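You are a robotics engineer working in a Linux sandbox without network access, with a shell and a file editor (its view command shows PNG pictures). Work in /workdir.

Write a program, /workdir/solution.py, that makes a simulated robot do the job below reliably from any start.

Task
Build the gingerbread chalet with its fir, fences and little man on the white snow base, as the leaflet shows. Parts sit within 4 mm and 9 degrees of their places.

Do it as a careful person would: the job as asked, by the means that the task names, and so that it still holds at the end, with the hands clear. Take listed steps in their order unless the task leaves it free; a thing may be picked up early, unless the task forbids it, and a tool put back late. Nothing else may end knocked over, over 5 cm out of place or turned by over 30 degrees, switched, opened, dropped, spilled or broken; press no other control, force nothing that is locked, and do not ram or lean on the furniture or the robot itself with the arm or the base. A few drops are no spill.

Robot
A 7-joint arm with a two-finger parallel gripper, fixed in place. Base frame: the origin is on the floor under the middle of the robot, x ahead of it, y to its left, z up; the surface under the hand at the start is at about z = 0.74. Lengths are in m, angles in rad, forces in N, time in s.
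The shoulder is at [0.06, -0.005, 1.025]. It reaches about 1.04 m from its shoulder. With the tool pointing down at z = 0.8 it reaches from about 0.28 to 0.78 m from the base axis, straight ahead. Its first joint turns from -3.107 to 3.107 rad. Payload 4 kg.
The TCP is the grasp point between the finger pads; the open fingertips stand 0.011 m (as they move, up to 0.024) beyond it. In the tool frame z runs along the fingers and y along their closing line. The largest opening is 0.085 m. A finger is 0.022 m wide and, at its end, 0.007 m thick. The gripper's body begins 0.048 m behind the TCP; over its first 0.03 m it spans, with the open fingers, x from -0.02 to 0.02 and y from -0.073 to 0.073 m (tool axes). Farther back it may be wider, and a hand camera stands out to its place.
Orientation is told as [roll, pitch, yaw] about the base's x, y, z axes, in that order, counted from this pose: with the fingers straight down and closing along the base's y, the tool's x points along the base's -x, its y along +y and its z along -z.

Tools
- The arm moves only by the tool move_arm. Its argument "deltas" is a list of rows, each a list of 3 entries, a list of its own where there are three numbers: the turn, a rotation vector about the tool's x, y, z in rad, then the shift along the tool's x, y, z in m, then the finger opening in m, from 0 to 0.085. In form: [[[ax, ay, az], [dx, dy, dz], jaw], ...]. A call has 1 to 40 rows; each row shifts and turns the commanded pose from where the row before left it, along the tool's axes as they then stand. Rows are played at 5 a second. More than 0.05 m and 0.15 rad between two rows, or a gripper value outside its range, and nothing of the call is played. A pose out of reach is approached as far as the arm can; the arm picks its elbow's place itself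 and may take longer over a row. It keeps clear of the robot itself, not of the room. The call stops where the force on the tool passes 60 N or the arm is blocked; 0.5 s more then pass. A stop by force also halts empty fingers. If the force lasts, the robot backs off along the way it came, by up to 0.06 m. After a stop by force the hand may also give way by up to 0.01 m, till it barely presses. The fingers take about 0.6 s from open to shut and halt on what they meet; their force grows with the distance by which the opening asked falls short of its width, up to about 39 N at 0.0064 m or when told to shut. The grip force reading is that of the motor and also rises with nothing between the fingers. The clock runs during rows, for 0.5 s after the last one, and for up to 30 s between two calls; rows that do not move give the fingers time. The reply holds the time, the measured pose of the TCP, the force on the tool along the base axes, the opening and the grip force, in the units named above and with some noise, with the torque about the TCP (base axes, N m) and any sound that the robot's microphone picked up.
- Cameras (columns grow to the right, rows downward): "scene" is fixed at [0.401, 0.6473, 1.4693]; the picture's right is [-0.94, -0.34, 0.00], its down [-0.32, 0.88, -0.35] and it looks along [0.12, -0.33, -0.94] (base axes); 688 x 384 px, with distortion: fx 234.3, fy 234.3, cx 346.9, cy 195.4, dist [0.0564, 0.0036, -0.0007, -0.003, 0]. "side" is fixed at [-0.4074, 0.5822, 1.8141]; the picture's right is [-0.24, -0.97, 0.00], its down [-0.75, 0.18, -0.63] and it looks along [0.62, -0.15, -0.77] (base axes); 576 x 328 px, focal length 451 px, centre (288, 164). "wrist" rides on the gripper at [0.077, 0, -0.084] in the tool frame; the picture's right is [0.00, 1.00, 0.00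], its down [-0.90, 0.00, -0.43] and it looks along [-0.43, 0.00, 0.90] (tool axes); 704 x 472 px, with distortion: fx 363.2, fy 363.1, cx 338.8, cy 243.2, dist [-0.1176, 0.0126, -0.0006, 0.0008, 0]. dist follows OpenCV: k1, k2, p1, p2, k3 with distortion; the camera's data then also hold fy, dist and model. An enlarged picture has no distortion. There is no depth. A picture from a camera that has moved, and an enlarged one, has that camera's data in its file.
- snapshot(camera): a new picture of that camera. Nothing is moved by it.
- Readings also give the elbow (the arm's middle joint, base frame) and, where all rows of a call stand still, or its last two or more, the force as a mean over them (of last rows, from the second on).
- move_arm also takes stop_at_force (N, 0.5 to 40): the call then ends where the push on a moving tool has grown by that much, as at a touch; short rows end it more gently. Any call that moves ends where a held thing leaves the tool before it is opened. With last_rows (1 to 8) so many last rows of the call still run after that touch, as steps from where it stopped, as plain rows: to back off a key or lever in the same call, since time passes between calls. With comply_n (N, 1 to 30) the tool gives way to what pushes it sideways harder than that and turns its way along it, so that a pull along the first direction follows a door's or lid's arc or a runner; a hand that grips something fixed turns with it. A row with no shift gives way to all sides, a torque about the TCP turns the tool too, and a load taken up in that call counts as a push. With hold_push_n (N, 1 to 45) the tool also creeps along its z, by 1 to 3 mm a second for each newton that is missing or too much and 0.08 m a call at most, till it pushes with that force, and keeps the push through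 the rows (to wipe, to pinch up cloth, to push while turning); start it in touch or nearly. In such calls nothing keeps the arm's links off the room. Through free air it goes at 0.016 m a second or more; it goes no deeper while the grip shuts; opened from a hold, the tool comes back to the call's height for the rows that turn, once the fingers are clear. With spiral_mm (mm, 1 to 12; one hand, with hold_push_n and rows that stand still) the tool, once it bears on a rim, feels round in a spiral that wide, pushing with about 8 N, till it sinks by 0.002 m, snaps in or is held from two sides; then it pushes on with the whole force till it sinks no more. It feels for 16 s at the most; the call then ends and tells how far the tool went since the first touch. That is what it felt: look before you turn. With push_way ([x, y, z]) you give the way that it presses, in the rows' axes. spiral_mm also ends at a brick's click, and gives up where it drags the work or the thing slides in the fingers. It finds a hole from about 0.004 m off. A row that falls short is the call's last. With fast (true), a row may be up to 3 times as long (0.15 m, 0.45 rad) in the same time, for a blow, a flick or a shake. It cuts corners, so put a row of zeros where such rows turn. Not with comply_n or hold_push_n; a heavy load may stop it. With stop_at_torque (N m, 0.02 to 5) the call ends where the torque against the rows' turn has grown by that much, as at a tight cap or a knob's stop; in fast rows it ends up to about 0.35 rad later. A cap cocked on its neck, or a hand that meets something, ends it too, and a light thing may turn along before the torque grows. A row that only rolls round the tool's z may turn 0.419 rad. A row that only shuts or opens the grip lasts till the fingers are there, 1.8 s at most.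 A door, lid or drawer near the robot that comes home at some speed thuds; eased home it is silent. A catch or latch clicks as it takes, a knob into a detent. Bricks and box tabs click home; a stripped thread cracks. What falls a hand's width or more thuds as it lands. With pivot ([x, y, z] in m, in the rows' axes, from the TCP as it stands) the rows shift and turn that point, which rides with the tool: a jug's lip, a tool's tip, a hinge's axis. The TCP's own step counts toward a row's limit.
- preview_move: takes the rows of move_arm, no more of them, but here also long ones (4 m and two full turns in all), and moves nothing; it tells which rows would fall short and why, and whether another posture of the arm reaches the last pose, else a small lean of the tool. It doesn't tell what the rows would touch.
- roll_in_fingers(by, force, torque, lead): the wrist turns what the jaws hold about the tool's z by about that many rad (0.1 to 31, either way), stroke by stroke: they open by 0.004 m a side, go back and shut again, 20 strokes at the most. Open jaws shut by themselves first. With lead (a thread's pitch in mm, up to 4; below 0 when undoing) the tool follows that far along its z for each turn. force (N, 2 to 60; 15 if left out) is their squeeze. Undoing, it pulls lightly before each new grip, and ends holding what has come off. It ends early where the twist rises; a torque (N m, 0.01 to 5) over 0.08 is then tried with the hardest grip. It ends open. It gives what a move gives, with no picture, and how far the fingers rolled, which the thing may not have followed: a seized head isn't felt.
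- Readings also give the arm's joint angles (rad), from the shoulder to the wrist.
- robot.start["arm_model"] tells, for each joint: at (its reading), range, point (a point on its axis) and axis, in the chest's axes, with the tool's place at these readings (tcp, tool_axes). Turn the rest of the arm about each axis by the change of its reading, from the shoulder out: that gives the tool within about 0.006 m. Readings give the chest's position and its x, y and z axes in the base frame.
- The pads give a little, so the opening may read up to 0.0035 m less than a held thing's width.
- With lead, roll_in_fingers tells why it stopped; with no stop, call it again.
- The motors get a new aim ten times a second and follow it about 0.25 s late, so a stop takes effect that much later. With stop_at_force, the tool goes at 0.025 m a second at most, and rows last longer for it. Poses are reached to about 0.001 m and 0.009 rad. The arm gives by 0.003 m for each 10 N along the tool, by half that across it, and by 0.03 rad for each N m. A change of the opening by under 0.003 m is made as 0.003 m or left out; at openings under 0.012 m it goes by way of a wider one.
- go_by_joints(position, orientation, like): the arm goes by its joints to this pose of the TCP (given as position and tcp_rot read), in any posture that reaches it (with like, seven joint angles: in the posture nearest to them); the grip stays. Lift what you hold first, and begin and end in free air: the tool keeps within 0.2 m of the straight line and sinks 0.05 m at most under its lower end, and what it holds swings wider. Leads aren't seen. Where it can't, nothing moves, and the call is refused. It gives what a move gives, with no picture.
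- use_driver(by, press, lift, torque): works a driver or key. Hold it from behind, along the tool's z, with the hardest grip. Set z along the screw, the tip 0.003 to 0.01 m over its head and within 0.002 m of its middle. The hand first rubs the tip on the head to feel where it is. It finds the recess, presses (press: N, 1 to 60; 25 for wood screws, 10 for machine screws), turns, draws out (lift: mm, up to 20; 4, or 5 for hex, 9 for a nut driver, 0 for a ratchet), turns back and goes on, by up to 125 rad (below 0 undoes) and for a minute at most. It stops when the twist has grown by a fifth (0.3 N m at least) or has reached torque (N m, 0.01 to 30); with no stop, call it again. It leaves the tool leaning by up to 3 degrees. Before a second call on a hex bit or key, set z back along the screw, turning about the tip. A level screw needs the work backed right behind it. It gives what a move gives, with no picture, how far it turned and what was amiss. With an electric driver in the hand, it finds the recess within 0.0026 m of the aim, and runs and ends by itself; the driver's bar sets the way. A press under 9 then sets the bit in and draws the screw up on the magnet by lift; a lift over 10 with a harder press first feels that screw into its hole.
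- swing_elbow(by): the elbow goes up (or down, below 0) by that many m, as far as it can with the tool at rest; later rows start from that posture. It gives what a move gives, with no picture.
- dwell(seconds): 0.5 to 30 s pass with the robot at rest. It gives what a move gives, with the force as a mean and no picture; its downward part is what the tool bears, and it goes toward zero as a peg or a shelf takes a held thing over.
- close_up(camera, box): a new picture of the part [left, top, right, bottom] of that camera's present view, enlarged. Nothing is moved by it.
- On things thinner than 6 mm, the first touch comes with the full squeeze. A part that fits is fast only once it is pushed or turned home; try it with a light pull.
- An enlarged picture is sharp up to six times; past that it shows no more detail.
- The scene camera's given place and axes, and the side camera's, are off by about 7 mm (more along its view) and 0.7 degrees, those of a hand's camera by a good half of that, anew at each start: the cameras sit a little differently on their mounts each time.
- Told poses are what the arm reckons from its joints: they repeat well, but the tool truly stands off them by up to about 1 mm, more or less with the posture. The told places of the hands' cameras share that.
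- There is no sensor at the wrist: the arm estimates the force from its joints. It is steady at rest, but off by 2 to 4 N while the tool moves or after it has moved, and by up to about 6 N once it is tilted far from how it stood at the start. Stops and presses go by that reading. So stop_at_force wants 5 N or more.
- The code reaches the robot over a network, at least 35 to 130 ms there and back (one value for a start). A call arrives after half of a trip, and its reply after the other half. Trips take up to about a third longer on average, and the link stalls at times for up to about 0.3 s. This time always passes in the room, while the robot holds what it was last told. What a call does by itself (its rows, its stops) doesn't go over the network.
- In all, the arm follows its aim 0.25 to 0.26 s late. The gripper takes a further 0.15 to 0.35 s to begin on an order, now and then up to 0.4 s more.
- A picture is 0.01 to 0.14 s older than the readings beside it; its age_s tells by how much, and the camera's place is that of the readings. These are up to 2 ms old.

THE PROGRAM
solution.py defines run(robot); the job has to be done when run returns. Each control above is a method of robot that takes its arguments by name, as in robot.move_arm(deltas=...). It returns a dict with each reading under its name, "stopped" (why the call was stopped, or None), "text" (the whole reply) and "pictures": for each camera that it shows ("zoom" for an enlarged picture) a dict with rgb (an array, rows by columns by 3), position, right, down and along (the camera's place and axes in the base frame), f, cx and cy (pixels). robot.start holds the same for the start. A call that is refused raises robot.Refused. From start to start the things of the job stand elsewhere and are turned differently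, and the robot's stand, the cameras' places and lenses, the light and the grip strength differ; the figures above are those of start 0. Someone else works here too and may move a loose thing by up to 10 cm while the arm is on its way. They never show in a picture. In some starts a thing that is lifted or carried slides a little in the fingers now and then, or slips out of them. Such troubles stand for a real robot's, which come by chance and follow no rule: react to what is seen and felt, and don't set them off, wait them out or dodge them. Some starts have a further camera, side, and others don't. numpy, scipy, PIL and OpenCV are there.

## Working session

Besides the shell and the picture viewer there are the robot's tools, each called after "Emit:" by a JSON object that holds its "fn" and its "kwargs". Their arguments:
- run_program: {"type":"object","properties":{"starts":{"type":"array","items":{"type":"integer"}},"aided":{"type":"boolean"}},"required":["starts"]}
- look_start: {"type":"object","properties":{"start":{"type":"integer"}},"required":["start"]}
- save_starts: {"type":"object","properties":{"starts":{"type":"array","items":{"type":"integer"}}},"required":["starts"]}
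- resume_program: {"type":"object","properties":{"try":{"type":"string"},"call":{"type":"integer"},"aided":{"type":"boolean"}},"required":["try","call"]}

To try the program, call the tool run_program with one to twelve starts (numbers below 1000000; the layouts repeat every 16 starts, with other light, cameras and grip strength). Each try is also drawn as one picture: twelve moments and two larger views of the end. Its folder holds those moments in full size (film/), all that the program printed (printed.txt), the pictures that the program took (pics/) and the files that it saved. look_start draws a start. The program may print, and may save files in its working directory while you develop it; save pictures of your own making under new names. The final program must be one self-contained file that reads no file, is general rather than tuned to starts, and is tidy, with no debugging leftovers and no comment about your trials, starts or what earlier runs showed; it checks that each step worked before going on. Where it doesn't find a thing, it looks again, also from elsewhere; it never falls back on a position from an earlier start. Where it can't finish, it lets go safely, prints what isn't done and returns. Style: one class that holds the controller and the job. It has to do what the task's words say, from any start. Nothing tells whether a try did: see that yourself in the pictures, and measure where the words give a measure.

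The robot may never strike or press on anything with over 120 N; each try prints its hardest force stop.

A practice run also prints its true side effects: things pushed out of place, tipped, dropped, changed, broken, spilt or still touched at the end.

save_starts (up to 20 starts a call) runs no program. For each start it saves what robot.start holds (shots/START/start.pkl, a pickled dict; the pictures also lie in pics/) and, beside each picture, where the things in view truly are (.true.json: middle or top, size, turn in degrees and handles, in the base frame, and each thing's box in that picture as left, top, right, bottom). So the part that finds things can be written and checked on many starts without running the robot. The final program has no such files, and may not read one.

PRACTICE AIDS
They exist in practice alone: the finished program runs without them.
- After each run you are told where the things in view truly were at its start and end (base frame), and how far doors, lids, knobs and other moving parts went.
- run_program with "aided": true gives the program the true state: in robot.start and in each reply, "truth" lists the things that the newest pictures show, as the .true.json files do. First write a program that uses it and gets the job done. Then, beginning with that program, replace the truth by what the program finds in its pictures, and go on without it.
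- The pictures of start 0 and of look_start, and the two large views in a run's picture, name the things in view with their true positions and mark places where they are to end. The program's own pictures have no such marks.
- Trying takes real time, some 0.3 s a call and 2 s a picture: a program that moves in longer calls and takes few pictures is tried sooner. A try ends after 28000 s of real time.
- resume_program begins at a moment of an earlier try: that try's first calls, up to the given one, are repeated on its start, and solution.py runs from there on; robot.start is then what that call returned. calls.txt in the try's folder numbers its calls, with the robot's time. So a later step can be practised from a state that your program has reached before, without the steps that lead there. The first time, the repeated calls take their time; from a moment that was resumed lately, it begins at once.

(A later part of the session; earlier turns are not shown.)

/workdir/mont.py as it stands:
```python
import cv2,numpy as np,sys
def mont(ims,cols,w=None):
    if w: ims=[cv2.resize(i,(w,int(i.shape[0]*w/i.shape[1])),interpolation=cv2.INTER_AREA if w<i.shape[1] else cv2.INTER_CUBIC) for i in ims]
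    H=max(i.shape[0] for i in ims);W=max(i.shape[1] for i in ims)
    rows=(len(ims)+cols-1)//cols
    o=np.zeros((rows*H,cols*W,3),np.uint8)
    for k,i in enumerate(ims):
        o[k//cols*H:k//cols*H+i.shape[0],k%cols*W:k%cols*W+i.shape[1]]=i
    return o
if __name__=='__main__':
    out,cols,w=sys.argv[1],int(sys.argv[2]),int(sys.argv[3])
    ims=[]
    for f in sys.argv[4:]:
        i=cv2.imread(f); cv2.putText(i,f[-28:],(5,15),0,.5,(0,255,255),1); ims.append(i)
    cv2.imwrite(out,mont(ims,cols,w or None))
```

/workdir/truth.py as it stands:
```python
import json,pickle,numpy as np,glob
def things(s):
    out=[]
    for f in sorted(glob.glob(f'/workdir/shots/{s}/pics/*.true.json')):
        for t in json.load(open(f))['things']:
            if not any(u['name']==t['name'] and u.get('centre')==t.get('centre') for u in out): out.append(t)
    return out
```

View /workdir/runs/002_start3/pics/000_scene.png

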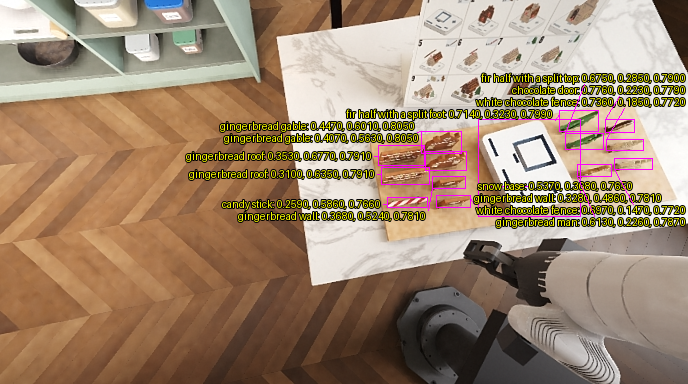

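```bash
cd /workdir; python3 mont.py v/a.png 4 500 $(for i in `seq 0 15`; do echo shots/$i/pics/000_wrist.png; done);python3 mont.py v/b.png 4 500 $(for i in `seq 0 15`; do echo shots/$i/pics/000_side.png; done); python3 -c "
from truth import *
for t in things(14): print(t)
import pickle
for s in range(16):
    st=pickle.load(open(f'shots/{s}/start.pkl','rb'))
    print(s,[(c,p['position'].round(2).tolist(),p['f'],p['cx'],p['cy']) for c,p in st['pictures'].items() if c!='wrist'])
"
```

```text
{'name': 'snow base', 'centre': [0.496, -0.139, 0.765], 'size': [0.24, 0.18, 0.026], 'yaw': -89.0, 'tilt': 0, 'foot_top_z': [0.752, 0.778], 'box': [345, 131, 408, 184]}
{'name': 'gingerbread gable', 'centre': [0.521, 0.062, 0.805], 'size': [0.09, 0.01, 0.107], 'yaw': -89.0, 'tilt': 0, 'foot_top_z': [0.752, 0.859], 'box': [341, 165, 355, 192]}
{'name': 'gingerbread wall', 'centre': [0.411, 0.059, 0.781], 'size': [0.068, 0.01, 0.058], 'yaw': -89.0, 'tilt': 0, 'foot_top_z': [0.752, 0.81], 'box': [372, 181, 383, 206]}
{'name': 'gingerbread roof', 'centre': [0.498, 0.182, 0.791], 'size': [0.116, 0.078, 0.008], 'yaw': -89.0, 'tilt': 90, 'foot_top_z': [0.752, 0.83], 'box': [327, 187, 347, 229]}
{'name': 'white chocolate fence', 'centre': [0.453, -0.44, 0.772], 'size': [0.056, 0.008, 0.04], 'yaw': -89.0, 'tilt': 0, 'foot_top_z': [0.752, 0.792], 'box': [410, 111, 416, 125]}
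{'name': 'gingerbread gable', 'centre': [0.576, 0.063, 0.805], 'size': [0.09, 0.01, 0.107], 'yaw': -89.0, 'tilt': 0, 'foot_top_z': [0.752, 0.859], 'box': [327, 160, 341, 190]}
{'name': 'gingerbread wall', 'centre': [0.466, 0.061, 0.781], 'size': [0.068, 0.01, 0.058], 'yaw': -89.0, 'tilt': 0, 'foot_top_z': [0.752, 0.81], 'box': [357, 176, 368, 201]}
{'name': 'gingerbread roof', 'centre': [0.558, 0.183, 0.791], 'size': [0.116, 0.078, 0.008], 'yaw': -89.0, 'tilt': 90, 'foot_top_z': [0.752, 0.83], 'box': [310, 182, 331, 222]}
{'name': 'white chocolate fence', 'centre': [0.508, -0.438, 0.772], 'size': [0.056, 0.008, 0.04], 'yaw': -89.0, 'tilt': 0, 'foot_top_z': [0.752, 0.792], 'box': [398, 109, 404, 122]}
{'name': 'candy stick', 'centre': [0.428, 0.18, 0.766], 'size': [0.013, 0.013, 0.11], 'yaw': -159.0, 'tilt': 90, 'foot_top_z': [0.76, 0.773], 'box': [348, 206, 366, 235]}
{'name': 'chocolate door', 'centre': [0.563, -0.437, 0.779], 'size': [0.028, 0.008, 0.054], 'yaw': -89.0, 'tilt': 0, 'foot_top_z': [0.752, 0.806], 'box': [387, 105, 392, 117]}
{'name': 'fir half with a split top', 'centre': [0.53, -0.323, 0.79], 'size': [0.062, 0.008, 0.076], 'yaw': -89.0, 'tilt': 0, 'foot_top_z': [0.752, 0.828], 'box': [383, 114, 391, 133]}
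{'name': 'fir half with a split foot', 'centre': [0.585, -0.321, 0.799], 'size': [0.062, 0.008, 0.094], 'yaw': -89.0, 'tilt': 0, 'foot_top_z': [0.752, 0.846], 'box': [371, 109, 379, 130]}
{'name': 'gingerbread man', 'centre': [0.446, -0.325, 0.787], 'size': [0.048, 0.008, 0.07], 'yaw': -89.0, 'tilt': 0, 'foot_top_z': [0.752, 0.822], 'box': [403, 121, 410, 138]}
{'name': 'chalet board', 'centre': [0.486, -0.139, 0.752], 'size': [0.78, 0.3, 0.025], 'yaw': -89.0, 'tilt': 0, 'foot_top_z': [0.74, 0.765], 'box': [293, 103, 441, 254]}
{'name': 'chalet leaflet', 'centre': [0.792, -0.014, 0.873], 'size': [0.42, 0.193, 0.265], 'yaw': -93.0, 'tilt': 0, 'foot_top_z': [0.74, 1.005], 'box': [224, 66, 345, 199]}
0 [('scene', [0.4, 0.65, 1.47], 234.3, 346.9, 195.4), ('side', [-0.41, 0.58, 1.81], 450.6, 288.0, 164.0)]
1 [('scene', [0.22, 0.5, 1.31], 233.4, 346.9, 195.4), ('side', [-0.32, 0.6, 1.74], 450.6, 288.0, 164.0)]
2 [('scene', [0.05, 0.49, 1.47], 240.0, 346.9, 195.4), ('side', [0.17, -0.52, 1.61], 372.3, 288.0, 164.0)]
3 [('scene', [0.05, 0.65, 1.47], 253.5, 346.9, 195.4), ('side', [-0.27, 0.78, 1.83], 450.6, 288.0, 164.0)]
4 [('scene', [0.4, 0.65, 1.31], 246.0, 346.9, 195.4), ('side', [0.19, -0.55, 1.75], 450.6, 288.0, 164.0)]
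5 [('scene', [0.22, -0.64, 1.31], 317.6, 346.9, 195.4), ('side', [0.06, -0.59, 1.88], 450.6, 288.0, 164.0)]
6 [('scene', [0.05, 0.65, 1.47], 251.5, 346.9, 195.4), ('side', [-0.27, 0.77, 1.41], 382.9, 288.0, 164.0)]
7 [('scene', [0.06, 0.65, 1.47], 265.2, 346.9, 195.4), ('side', [0.22, 0.29, 1.59], 376.5, 288.0, 164.0)]
8 [('scene', [0.4, 0.5, 1.47], 199.2, 346.9, 195.4), ('side', [0.78, -0.21, 1.44], 336.2, 288.0, 164.0)]
9 [('scene', [0.22, 0.65, 1.47], 288.5, 346.9, 195.4), ('side', [0.85, -0.23, 1.45], 336.7, 288.0, 164.0)]
10 [('scene', [0.06, 0.5, 1.31], 209.8, 346.9, 195.4), ('side', [-0.23, 0.37, 1.55], 391.1, 288.0, 164.0)]
11 [('scene', [0.4, 0.65, 1.31], 257.3, 346.9, 195.4), ('side', [0.51, -0.39, 1.49], 393.5, 288.0, 164.0)]
12 [('scene', [0.22, 0.5, 1.47], 230.6, 346.9, 195.4), ('side', [-0.43, 0.57, 1.67], 450.6, 288.0, 164.0)]
13 [('scene', [0.4, 0.65, 1.31], 286.6, 346.9, 195.4), ('side', [0.8, -0.29, 1.89], 450.6, 288.0, 164.0)]
14 [('scene', [0.22, 0.65, 1.47], 269.2, 346.9, 195.4), ('side', [0.09, 0.41, 1.52], 398.4, 288.0, 164.0)]
15 [('scene', [0.22, 0.5, 1.31], 244.5, 346.9, 195.4), ('side', [-0.31, 0.69, 1.34], 400.8, 288.0, 164.0)]
```

View /workdir/v/a.png

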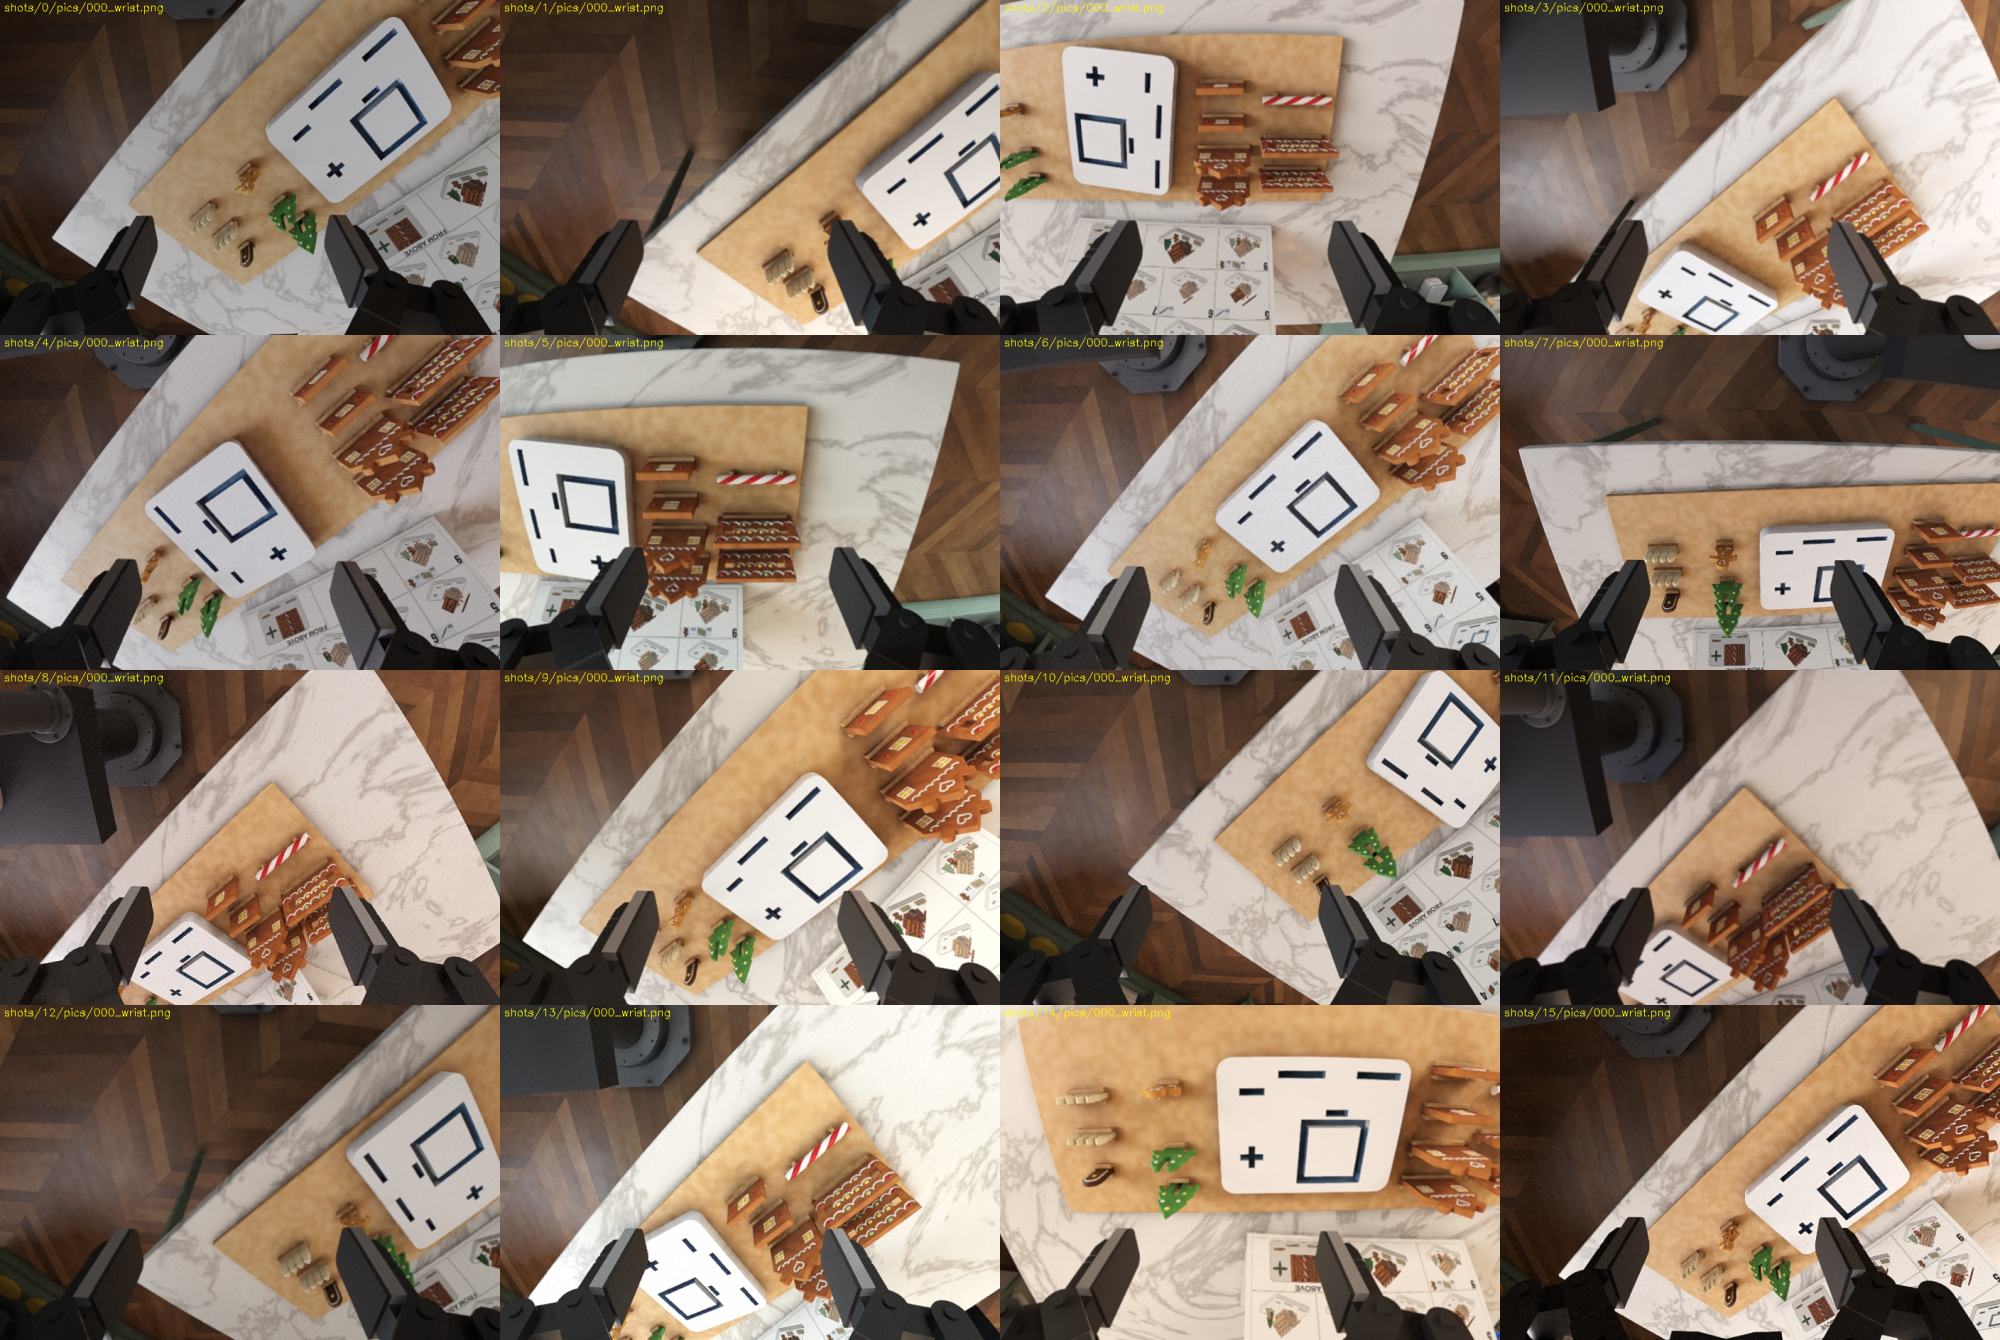

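View /workdir/v/b.png

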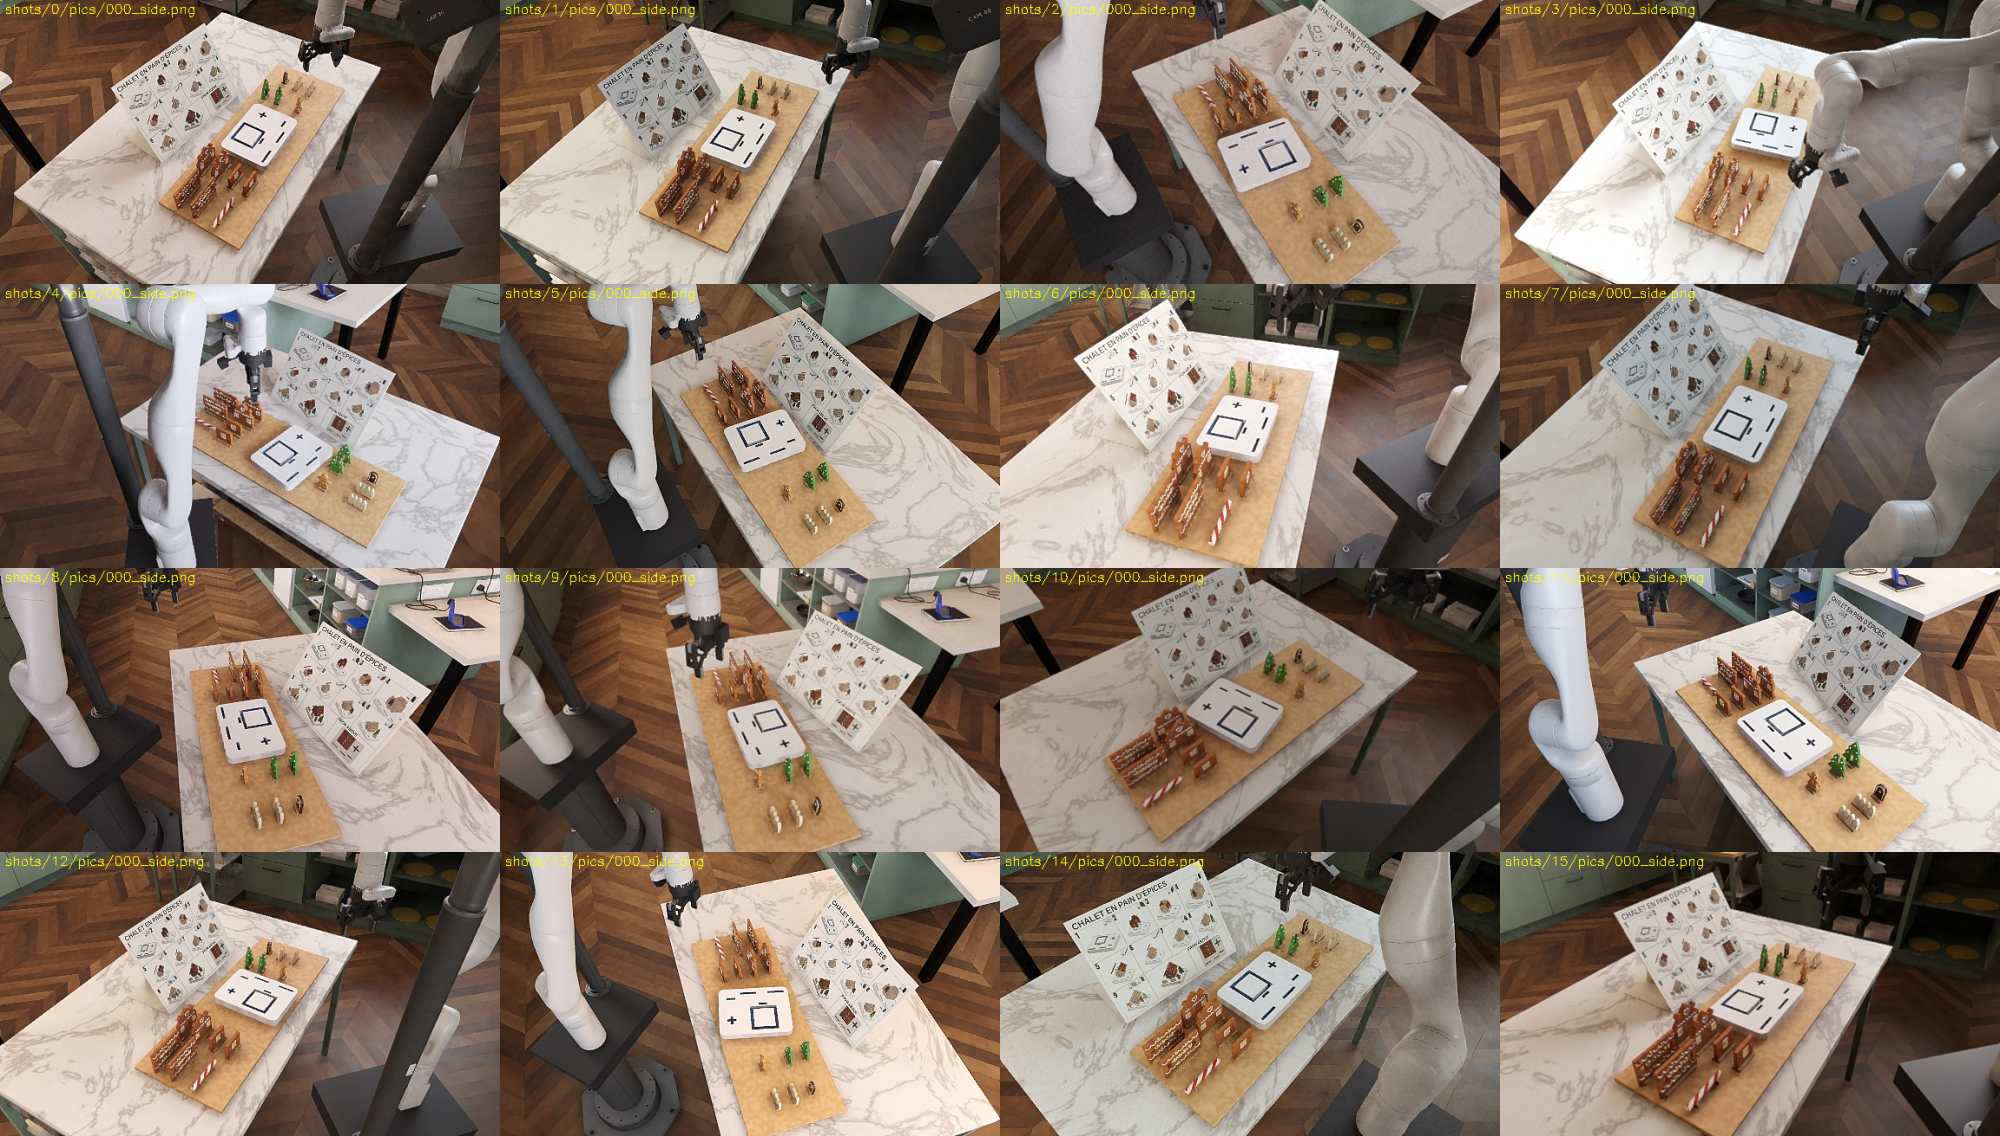

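```bash
cd /workdir; cat > lib0.py <<'E'
import numpy as np, cv2, pickle
from scipy.spatial.transform import Rotation as Rot
R0=np.diag([-1.,1,-1])
def rpy2R(r): return Rot.from_euler('xyz',r).as_matrix()@R0
def R2rpy(R): return Rot.from_matrix(R@R0).as_euler('xyz')
def Rz(a): return Rot.from_euler('z',a).as_matrix()
def Ry(a): return Rot.from_euler('y',a).as_matrix()
def Rx(a): return Rot.from_euler('x',a).as_matrix()
class Arm:
    def __init__(s,robot):
        s.r=robot; s.last=robot.start; s.p=np.array(s.last['position']); s.R=rpy2R(s.last['tcp_rot']); s.jaw=min(.085,s.last['finger_gap']); s.n=0
    def rows(s,p,R,step=.04,turn=.12,jaw=None):
        if jaw is not None: s.jaw=jaw
        w=Rot.from_matrix(s.R.T@R).as_rotvec(); d=np.array(p)-s.p
        n=int(max(1,np.ceil(np.linalg.norm(d)/step),np.ceil(np.linalg.norm(w)/turn)))
        out=[]
        for i in range(n):
            out.append([list(map(float,w/n)),list(map(float,s.R.T@d/n)),float(s.jaw)])
            s.R=s.R@Rot.from_rotvec(w/n).as_matrix()
        s.p=np.array(p,float)
        return out
    def go(s,p,R=None,step=.04,turn=.12,jaw=None,still=1,**kw):
        rows=s.rows(p,s.R if R is None else R,step,turn,jaw)
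        rows+=[[[0,0,0],[0,0,0],float(s.jaw)]]*still
        for i in range(0,len(rows),40):
            s.last=s.r.move_arm(deltas=rows[i:i+40],**kw)
            if s.last['stopped']: break
        e=np.array(s.last['position'])-s.p
        print('go',np.round(s.p,4),'err',np.round(e*1000,1),np.round(Rot.from_matrix(rpy2R(s.last['tcp_rot'])@s.R.T).as_rotvec()*1000,1),'F',s.last['ft_force'],s.last['finger_gap'],s.last['stopped'],s.last['clock'],list(s.last.get('pictures',{})))
        return s.last
    def save(s,name,pic):
        cv2.imwrite(name+'.png',pic['rgb'][:,:,::-1])
        pickle.dump(dict(pic=pic,position=s.last['position'],tcp_rot=s.last['tcp_rot']),open(name+'.pkl','wb'))
E
cat lib0.py > solution.py; cat >> solution.py <<'E'
def run(robot):
    a=Arm(robot)
    R=Ry(-np.radians(25))@R0
    r=a.go([0.58,0.0,1.02],R)
    print(r['text'])
    r=robot.snapshot(camera='wrist'); a.save('w0',r['pictures']['wrist']); print(r['text'])
    a.go([0.60,0.0,0.98],Ry(-np.radians(15))@R0)
    r=robot.snapshot(camera='wrist'); a.save('w1',r['pictures']['wrist'])
    r=robot.close_up(camera='wrist',box=[200,50,500,250]); a.save('z1',r['pictures']['zoom']); print(r['text'],{k:(v if k!='rgb' else v.shape) for k,v in r['pictures']['zoom'].items()})
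    r=robot.close_up(camera='scene',box=[220,60,350,200]); a.save('z2',r['pictures']['zoom']); print(r['text'],{k:(v if k!='rgb' else v.shape) for k,v in r['pictures']['zoom'].items()})
E
```

```text
(no output)
```

Emit:
{"fn": "run_program", "kwargs": {"starts": [14], "aided": true}}

```text
start 14: the program ran to its end; ended at 4 s after 6 calls; force stops 0; side effects: none; picture: runs/003_start14/film.png
truly, at the start (base frame, m): snow base middle [0.496, -0.139, 0.765], turned -89.0 degrees; gingerbread gable middle [0.521, 0.062, 0.805], turned -89.0 degrees; gingerbread wall middle [0.411, 0.059, 0.781], turned -89.0 degrees; gingerbread roof middle [0.498, 0.182, 0.791], turned -89.0 degrees; white chocolate fence middle [0.453, -0.44, 0.772], turned -89.0 degrees; gingerbread gable middle [0.576, 0.063, 0.805], turned -89.0 degrees; gingerbread wall middle [0.466, 0.061, 0.781], turned -89.0 degrees; gingerbread roof middle [0.558, 0.183, 0.791], turned -89.0 degrees; white chocolate fence middle [0.508, -0.438, 0.772], turned -89.0 degrees; candy stick middle [0.428, 0.18, 0.766], turned -159.0 degrees; chocolate door middle [0.563, -0.437, 0.779], turned -89.0 degrees; fir half with a split top middle [0.53, -0.323, 0.79], turned -89.0 degrees; fir half with a split foot middle [0.585, -0.321, 0.799], turned -89.0 degrees; gingerbread man middle [0.446, -0.325, 0.787], turned -89.0 degrees; chalet board middle [0.486, -0.139, 0.752], turned -89.0 degrees; chalet leaflet middle [0.792, -0.014, 0.873], turned -93.0 degrees
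truly, at the end (base frame, m): snow base middle [0.496, -0.139, 0.765], turned -89.0 degrees; gingerbread gable middle [0.521, 0.062, 0.805], turned -89.0 degrees; gingerbread wall middle [0.411, 0.059, 0.781], turned -89.0 degrees; gingerbread roof middle [0.498, 0.182, 0.791], turned -89.0 degrees; white chocolate fence middle [0.453, -0.44, 0.772], turned -89.0 degrees; gingerbread gable middle [0.576, 0.063, 0.805], turned -89.0 degrees; gingerbread wall middle [0.466, 0.061, 0.781], turned -89.0 degrees; gingerbread roof middle [0.558, 0.183, 0.791], turned -89.0 degrees; white chocolate fence middle [0.508, -0.438, 0.772], turned -89.0 degrees; candy stick middle [0.428, 0.18, 0.766], turned -159.0 degrees; chocolate door middle [0.563, -0.437, 0.779], turned -89.0 degrees; fir half with a split top middle [0.53, -0.323, 0.79], turned -89.0 degrees; fir half with a split foot middle [0.585, -0.321, 0.799], turned -89.0 degrees; gingerbread man middle [0.446, -0.325, 0.787], turned -89.0 degrees; chalet leaflet middle [0.792, -0.014, 0.873], turned -93.0 degrees; chalet board middle [0.486, -0.139, 0.752], turned -89.0 degrees
go [0.58 0.   1.02] err [0.  0.2 0.1] [-1.8  0.3  2.2] F [-0.1, 0.4, 2.7] 0.0851 None 2.3 []
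clock: 2.3
position: [0.58, 0.0002, 1.0201]
tcp_rot: [-0.002, -0.436, 0.003]
ft_force: [-0.1, 0.4, 2.7]
wrist_torque: [-0.08, 0.05, -0.03]
finger_gap: 0.0851
finger_force: 0.1
joint angles: [0.443, 0.265, 0.567, 1.772, -0.267, 0.721, -2.899]
elbow: [0.166, 0.0431, 1.4302]
joints allow a turn about the tool's z of: [0.873, -6.283]
chest position: [0.0002, 0.0001, 1.0249]
chest axes: [[1.0, 0.0, 0.0], [0.0, 1.0, 0.0], [0.0, 0.0, 1.0]]
taken
go [0.6  0.   0.98] err [-0.6  0.1  0.1] [-1.9 -2.2  1.5] F [-0.1, 0.1, 1.7] 0.0851 None 3.5 []
2.22 times; it has an f, cx and cy of its own {'position': array([ 5.0270e-01, -5.0000e-04,  1.0415e+00]), 'right': array([-0.0017,  1.    , -0.0023]), 'down': array([0.7585, 0.0028, 0.6515]), 'along': array([ 6.515e-01, -6.000e-04, -7.585e-01]), 'f': 804.6, 'cx': 325.0, 'cy': 456.1, 'age_s': 0.049, 'rgb': (474, 704, 3)}
2.77 times; it has an f, cx and cy of its own {'position': array([0.2224, 0.6453, 1.4708]), 'right': array([-0.8879, -0.46  ,  0.    ]), 'down': array([-0.3469,  0.6696, -0.6567]), 'along': array([ 0.3021, -0.5832, -0.7541]), 'f': 745.9, 'cx': 512.4, 'cy': 369.5, 'age_s': 0.092, 'rgb': (382, 688, 3)}
```

```bash
cd /workdir; ls -R runs/003_start14; cat runs/003_start14/calls.txt; python3 mont.py v/a.png 2 0 runs/003_start14/{w0,w1,z1,z2}.png
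```

```text
runs/003_start14:
calls.txt
film
film.png
pics
printed.txt
solution.py
w0.pkl
w0.png
w1.pkl
w1.png
z1.pkl
z1.png
z2.pkl
z2.png

runs/003_start14/film:
00_0s.png
01_0s.png
02_0s.png
03_0s.png
04_0s.png
05_0s.png
06_4s.png
07_4s.png
08_4s.png
09_4s.png
10_4s.png
11_4s.png

runs/003_start14/pics:
000_scene.json
000_scene.png
000_side.json
000_side.png
000_wrist.json
000_wrist.png
002_wrist.json
002_wrist.png
004_wrist.json
004_wrist.png
005_zoom.json
005_zoom.png
006_zoom.json
006_zoom.png
1 2.3 s move_arm
2 2.4 s snapshot
3 3.5 s move_arm
4 3.6 s snapshot
5 3.6 s close_up
6 3.7 s close_up
```

View /workdir/v/a.png

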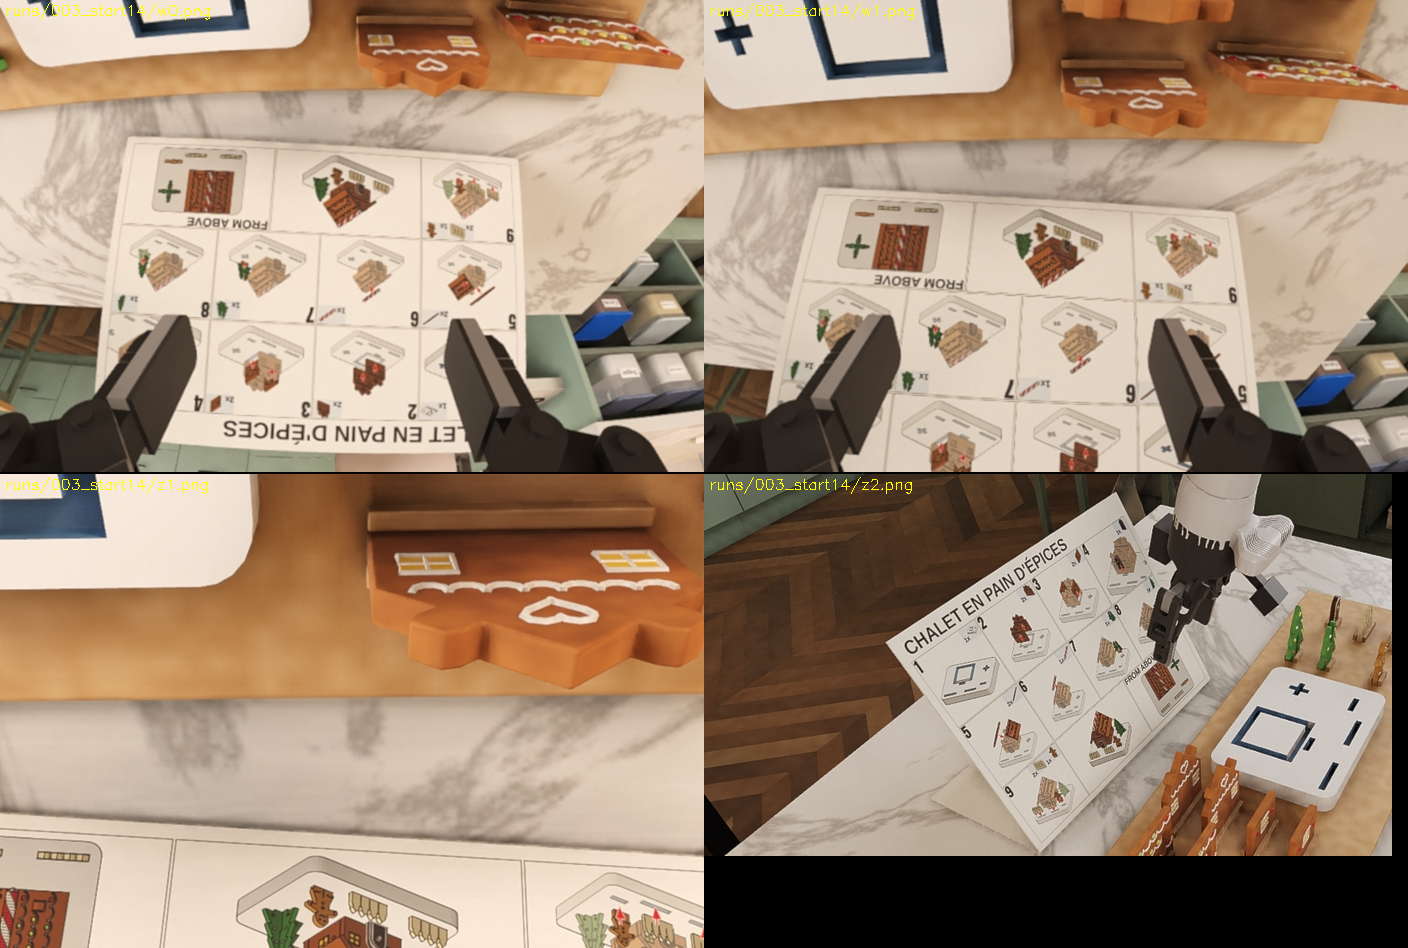

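View /workdir/runs/003_start14/film.png

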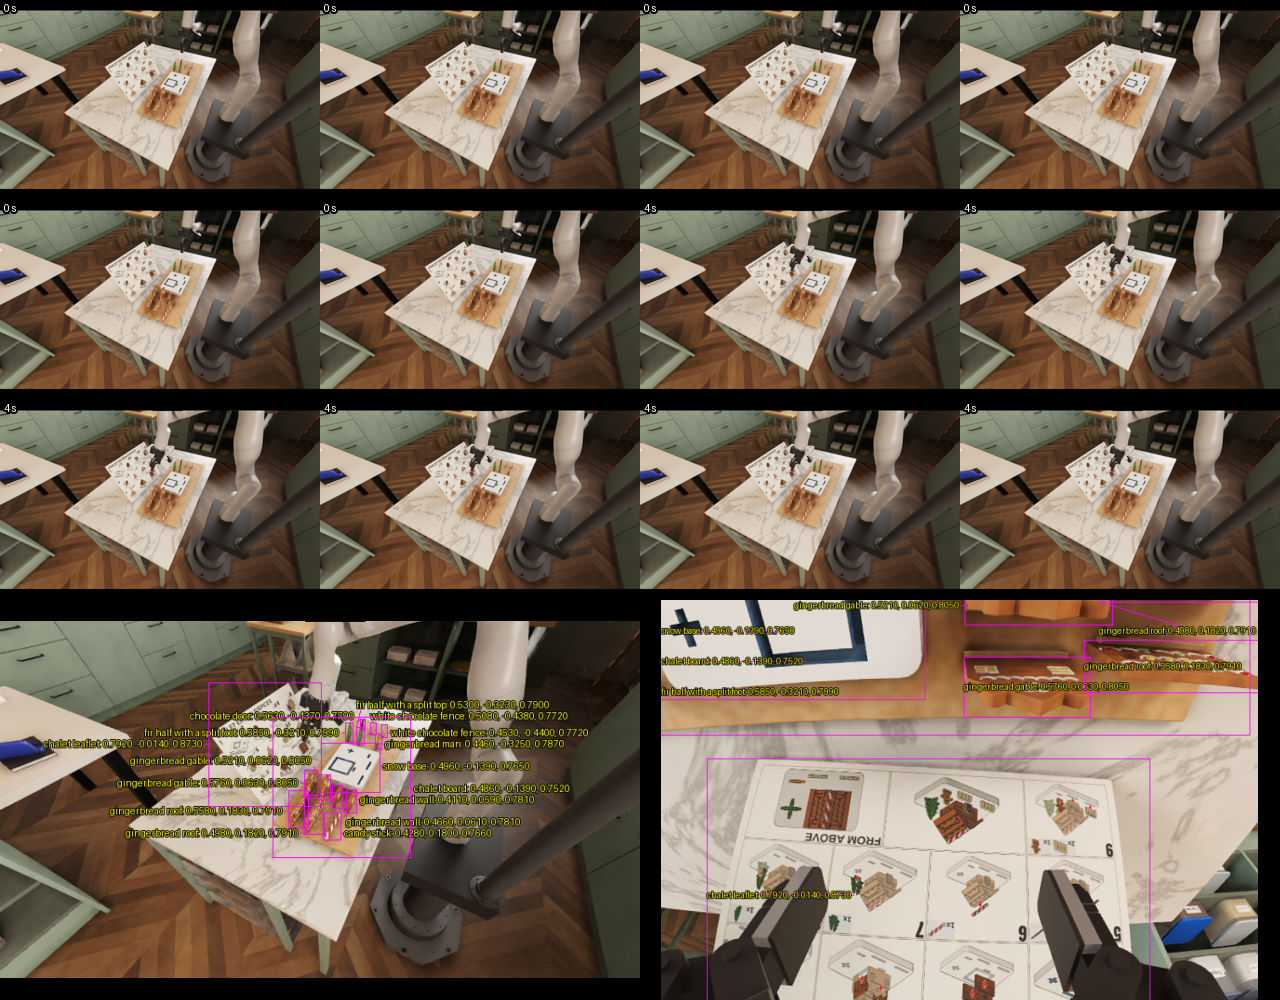

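```bash
cd /workdir; cat lib0.py > solution.py; cat >> solution.py <<'E'
def run(robot):
    a=Arm(robot)
    R=Ry(-np.radians(25))@R0
    r=a.go([0.58,0.0,1.02],R)
    def z(n,cx,cy,w=150):
        r=robot.close_up(camera='wrist',box=[int(cx-w/2),int(cy-w/3),int(cx+w/2),int(cy+w/3)]); a.save(n,r['pictures']['zoom'])
    z('p9',470,198,135);z('pf',347,192,135);z('pa',195,188,140)
    z('p5',470,283,140);z('p6',370,280,140);z('p7',265,278,140);z('p8',165,272,140)
    r=a.go([0.60,0.06,1.1],Ry(-np.radians(40))@R0)
    r=robot.snapshot(camera='wrist'); a.save('w0',r['pictures']['wrist'])
    P=r['pictures']['wrist']
    def proj(X):
        d=X-P['position']; x,y=d@P['right']/(d@P['along']),d@P['down']/(d@P['along']); k=1+P['dist'][0]*(x*x+y*y)
        return P['cx']+P['f']*x*k,P['cy']+P['f']*y*k
    c=np.array([0.792,-0.014,0.873]); u=np.array([np.cos(np.radians(-93)),np.sin(np.radians(-93)),0]); v=np.array([-u[1]*.35,u[0]*.35,0.93])
    for i in range(4):
        x,y=proj(c+u*(i-1.5)*.1+v*.065+np.array([-.04,0,0])); print(x,y)
        z(f'p{i+1}',x,y,150)
E
```

```text
(no output)
```

Emit:
{"fn": "run_program", "kwargs": {"starts": [14]}}

```text
start 14: the program ran to its end; ended at 5 s after 14 calls; force stops 0; side effects: none; picture: runs/004_start14/film.png
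truly, at the start (base frame, m): snow base middle [0.496, -0.139, 0.765], turned -89.0 degrees; gingerbread gable middle [0.521, 0.062, 0.805], turned -89.0 degrees; gingerbread wall middle [0.411, 0.059, 0.781], turned -89.0 degrees; gingerbread roof middle [0.498, 0.182, 0.791], turned -89.0 degrees; white chocolate fence middle [0.453, -0.44, 0.772], turned -89.0 degrees; gingerbread gable middle [0.576, 0.063, 0.805], turned -89.0 degrees; gingerbread wall middle [0.466, 0.061, 0.781], turned -89.0 degrees; gingerbread roof middle [0.558, 0.183, 0.791], turned -89.0 degrees; white chocolate fence middle [0.508, -0.438, 0.772], turned -89.0 degrees; candy stick middle [0.428, 0.18, 0.766], turned -159.0 degrees; chocolate door middle [0.563, -0.437, 0.779], turned -89.0 degrees; fir half with a split top middle [0.53, -0.323, 0.79], turned -89.0 degrees; fir half with a split foot middle [0.585, -0.321, 0.799], turned -89.0 degrees; gingerbread man middle [0.446, -0.325, 0.787], turned -89.0 degrees; chalet board middle [0.486, -0.139, 0.752], turned -89.0 degrees; chalet leaflet middle [0.792, -0.014, 0.873], turned -93.0 degrees
truly, at the end (base frame, m): snow base middle [0.496, -0.139, 0.765], turned -89.0 degrees; gingerbread gable middle [0.521, 0.062, 0.805], turned -89.0 degrees; gingerbread wall middle [0.411, 0.059, 0.781], turned -89.0 degrees; gingerbread roof middle [0.498, 0.182, 0.791], turned -89.0 degrees; white chocolate fence middle [0.453, -0.44, 0.772], turned -89.0 degrees; gingerbread gable middle [0.576, 0.063, 0.805], turned -89.0 degrees; gingerbread wall middle [0.466, 0.061, 0.781], turned -89.0 degrees; gingerbread roof middle [0.558, 0.183, 0.791], turned -89.0 degrees; white chocolate fence middle [0.508, -0.438, 0.772], turned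 -89.0 degrees; candy stick middle [0.428, 0.18, 0.766], turned -159.0 degrees; chocolate door middle [0.563, -0.437, 0.779], turned -89.0 degrees; fir half with a split top middle [0.53, -0.323, 0.79], turned -89.0 degrees; fir half with a split foot middle [0.585, -0.321, 0.799], turned -89.0 degrees; gingerbread man middle [0.446, -0.325, 0.787], turned -89.0 degrees; chalet leaflet middle [0.792, -0.014, 0.873], turned -93.0 degrees; chalet board middle [0.486, -0.139, 0.752], turned -89.0 degrees
go [0.58 0.   1.02] err [0.  0.2 0.1] [-1.8  0.3  2.2] F [-0.1, 0.4, 2.7] 0.0851 None 2.3 []
go [0.6  0.06 1.1 ] err [-0.9  0.1 -0.2] [-3.8  0.1  1.8] F [-0.4, -0.7, 0.8] 0.0851 None 4.4 []
417.2401699320282 199.41336665105405
312.62734068383617 195.73125981937403
206.70684968622612 192.96445926667568
106.61816201776577 191.43569107026252
```

```bash
cd /workdir; python3 -c "
import cv2
from mont import mont
d='runs/004_start14/'
cv2.imwrite('v/a.png',mont([cv2.imread(d+n+'.png')[::-1,::-1] for n in ['p1','p2','p3','p4','w0','p5']],3))
cv2.imwrite('v/b.png',mont([cv2.imread(d+n+'.png')[::-1,::-1] for n in ['p6','p7','p8','p9','pf','pa']],3))"
```

```text
(no output)
```

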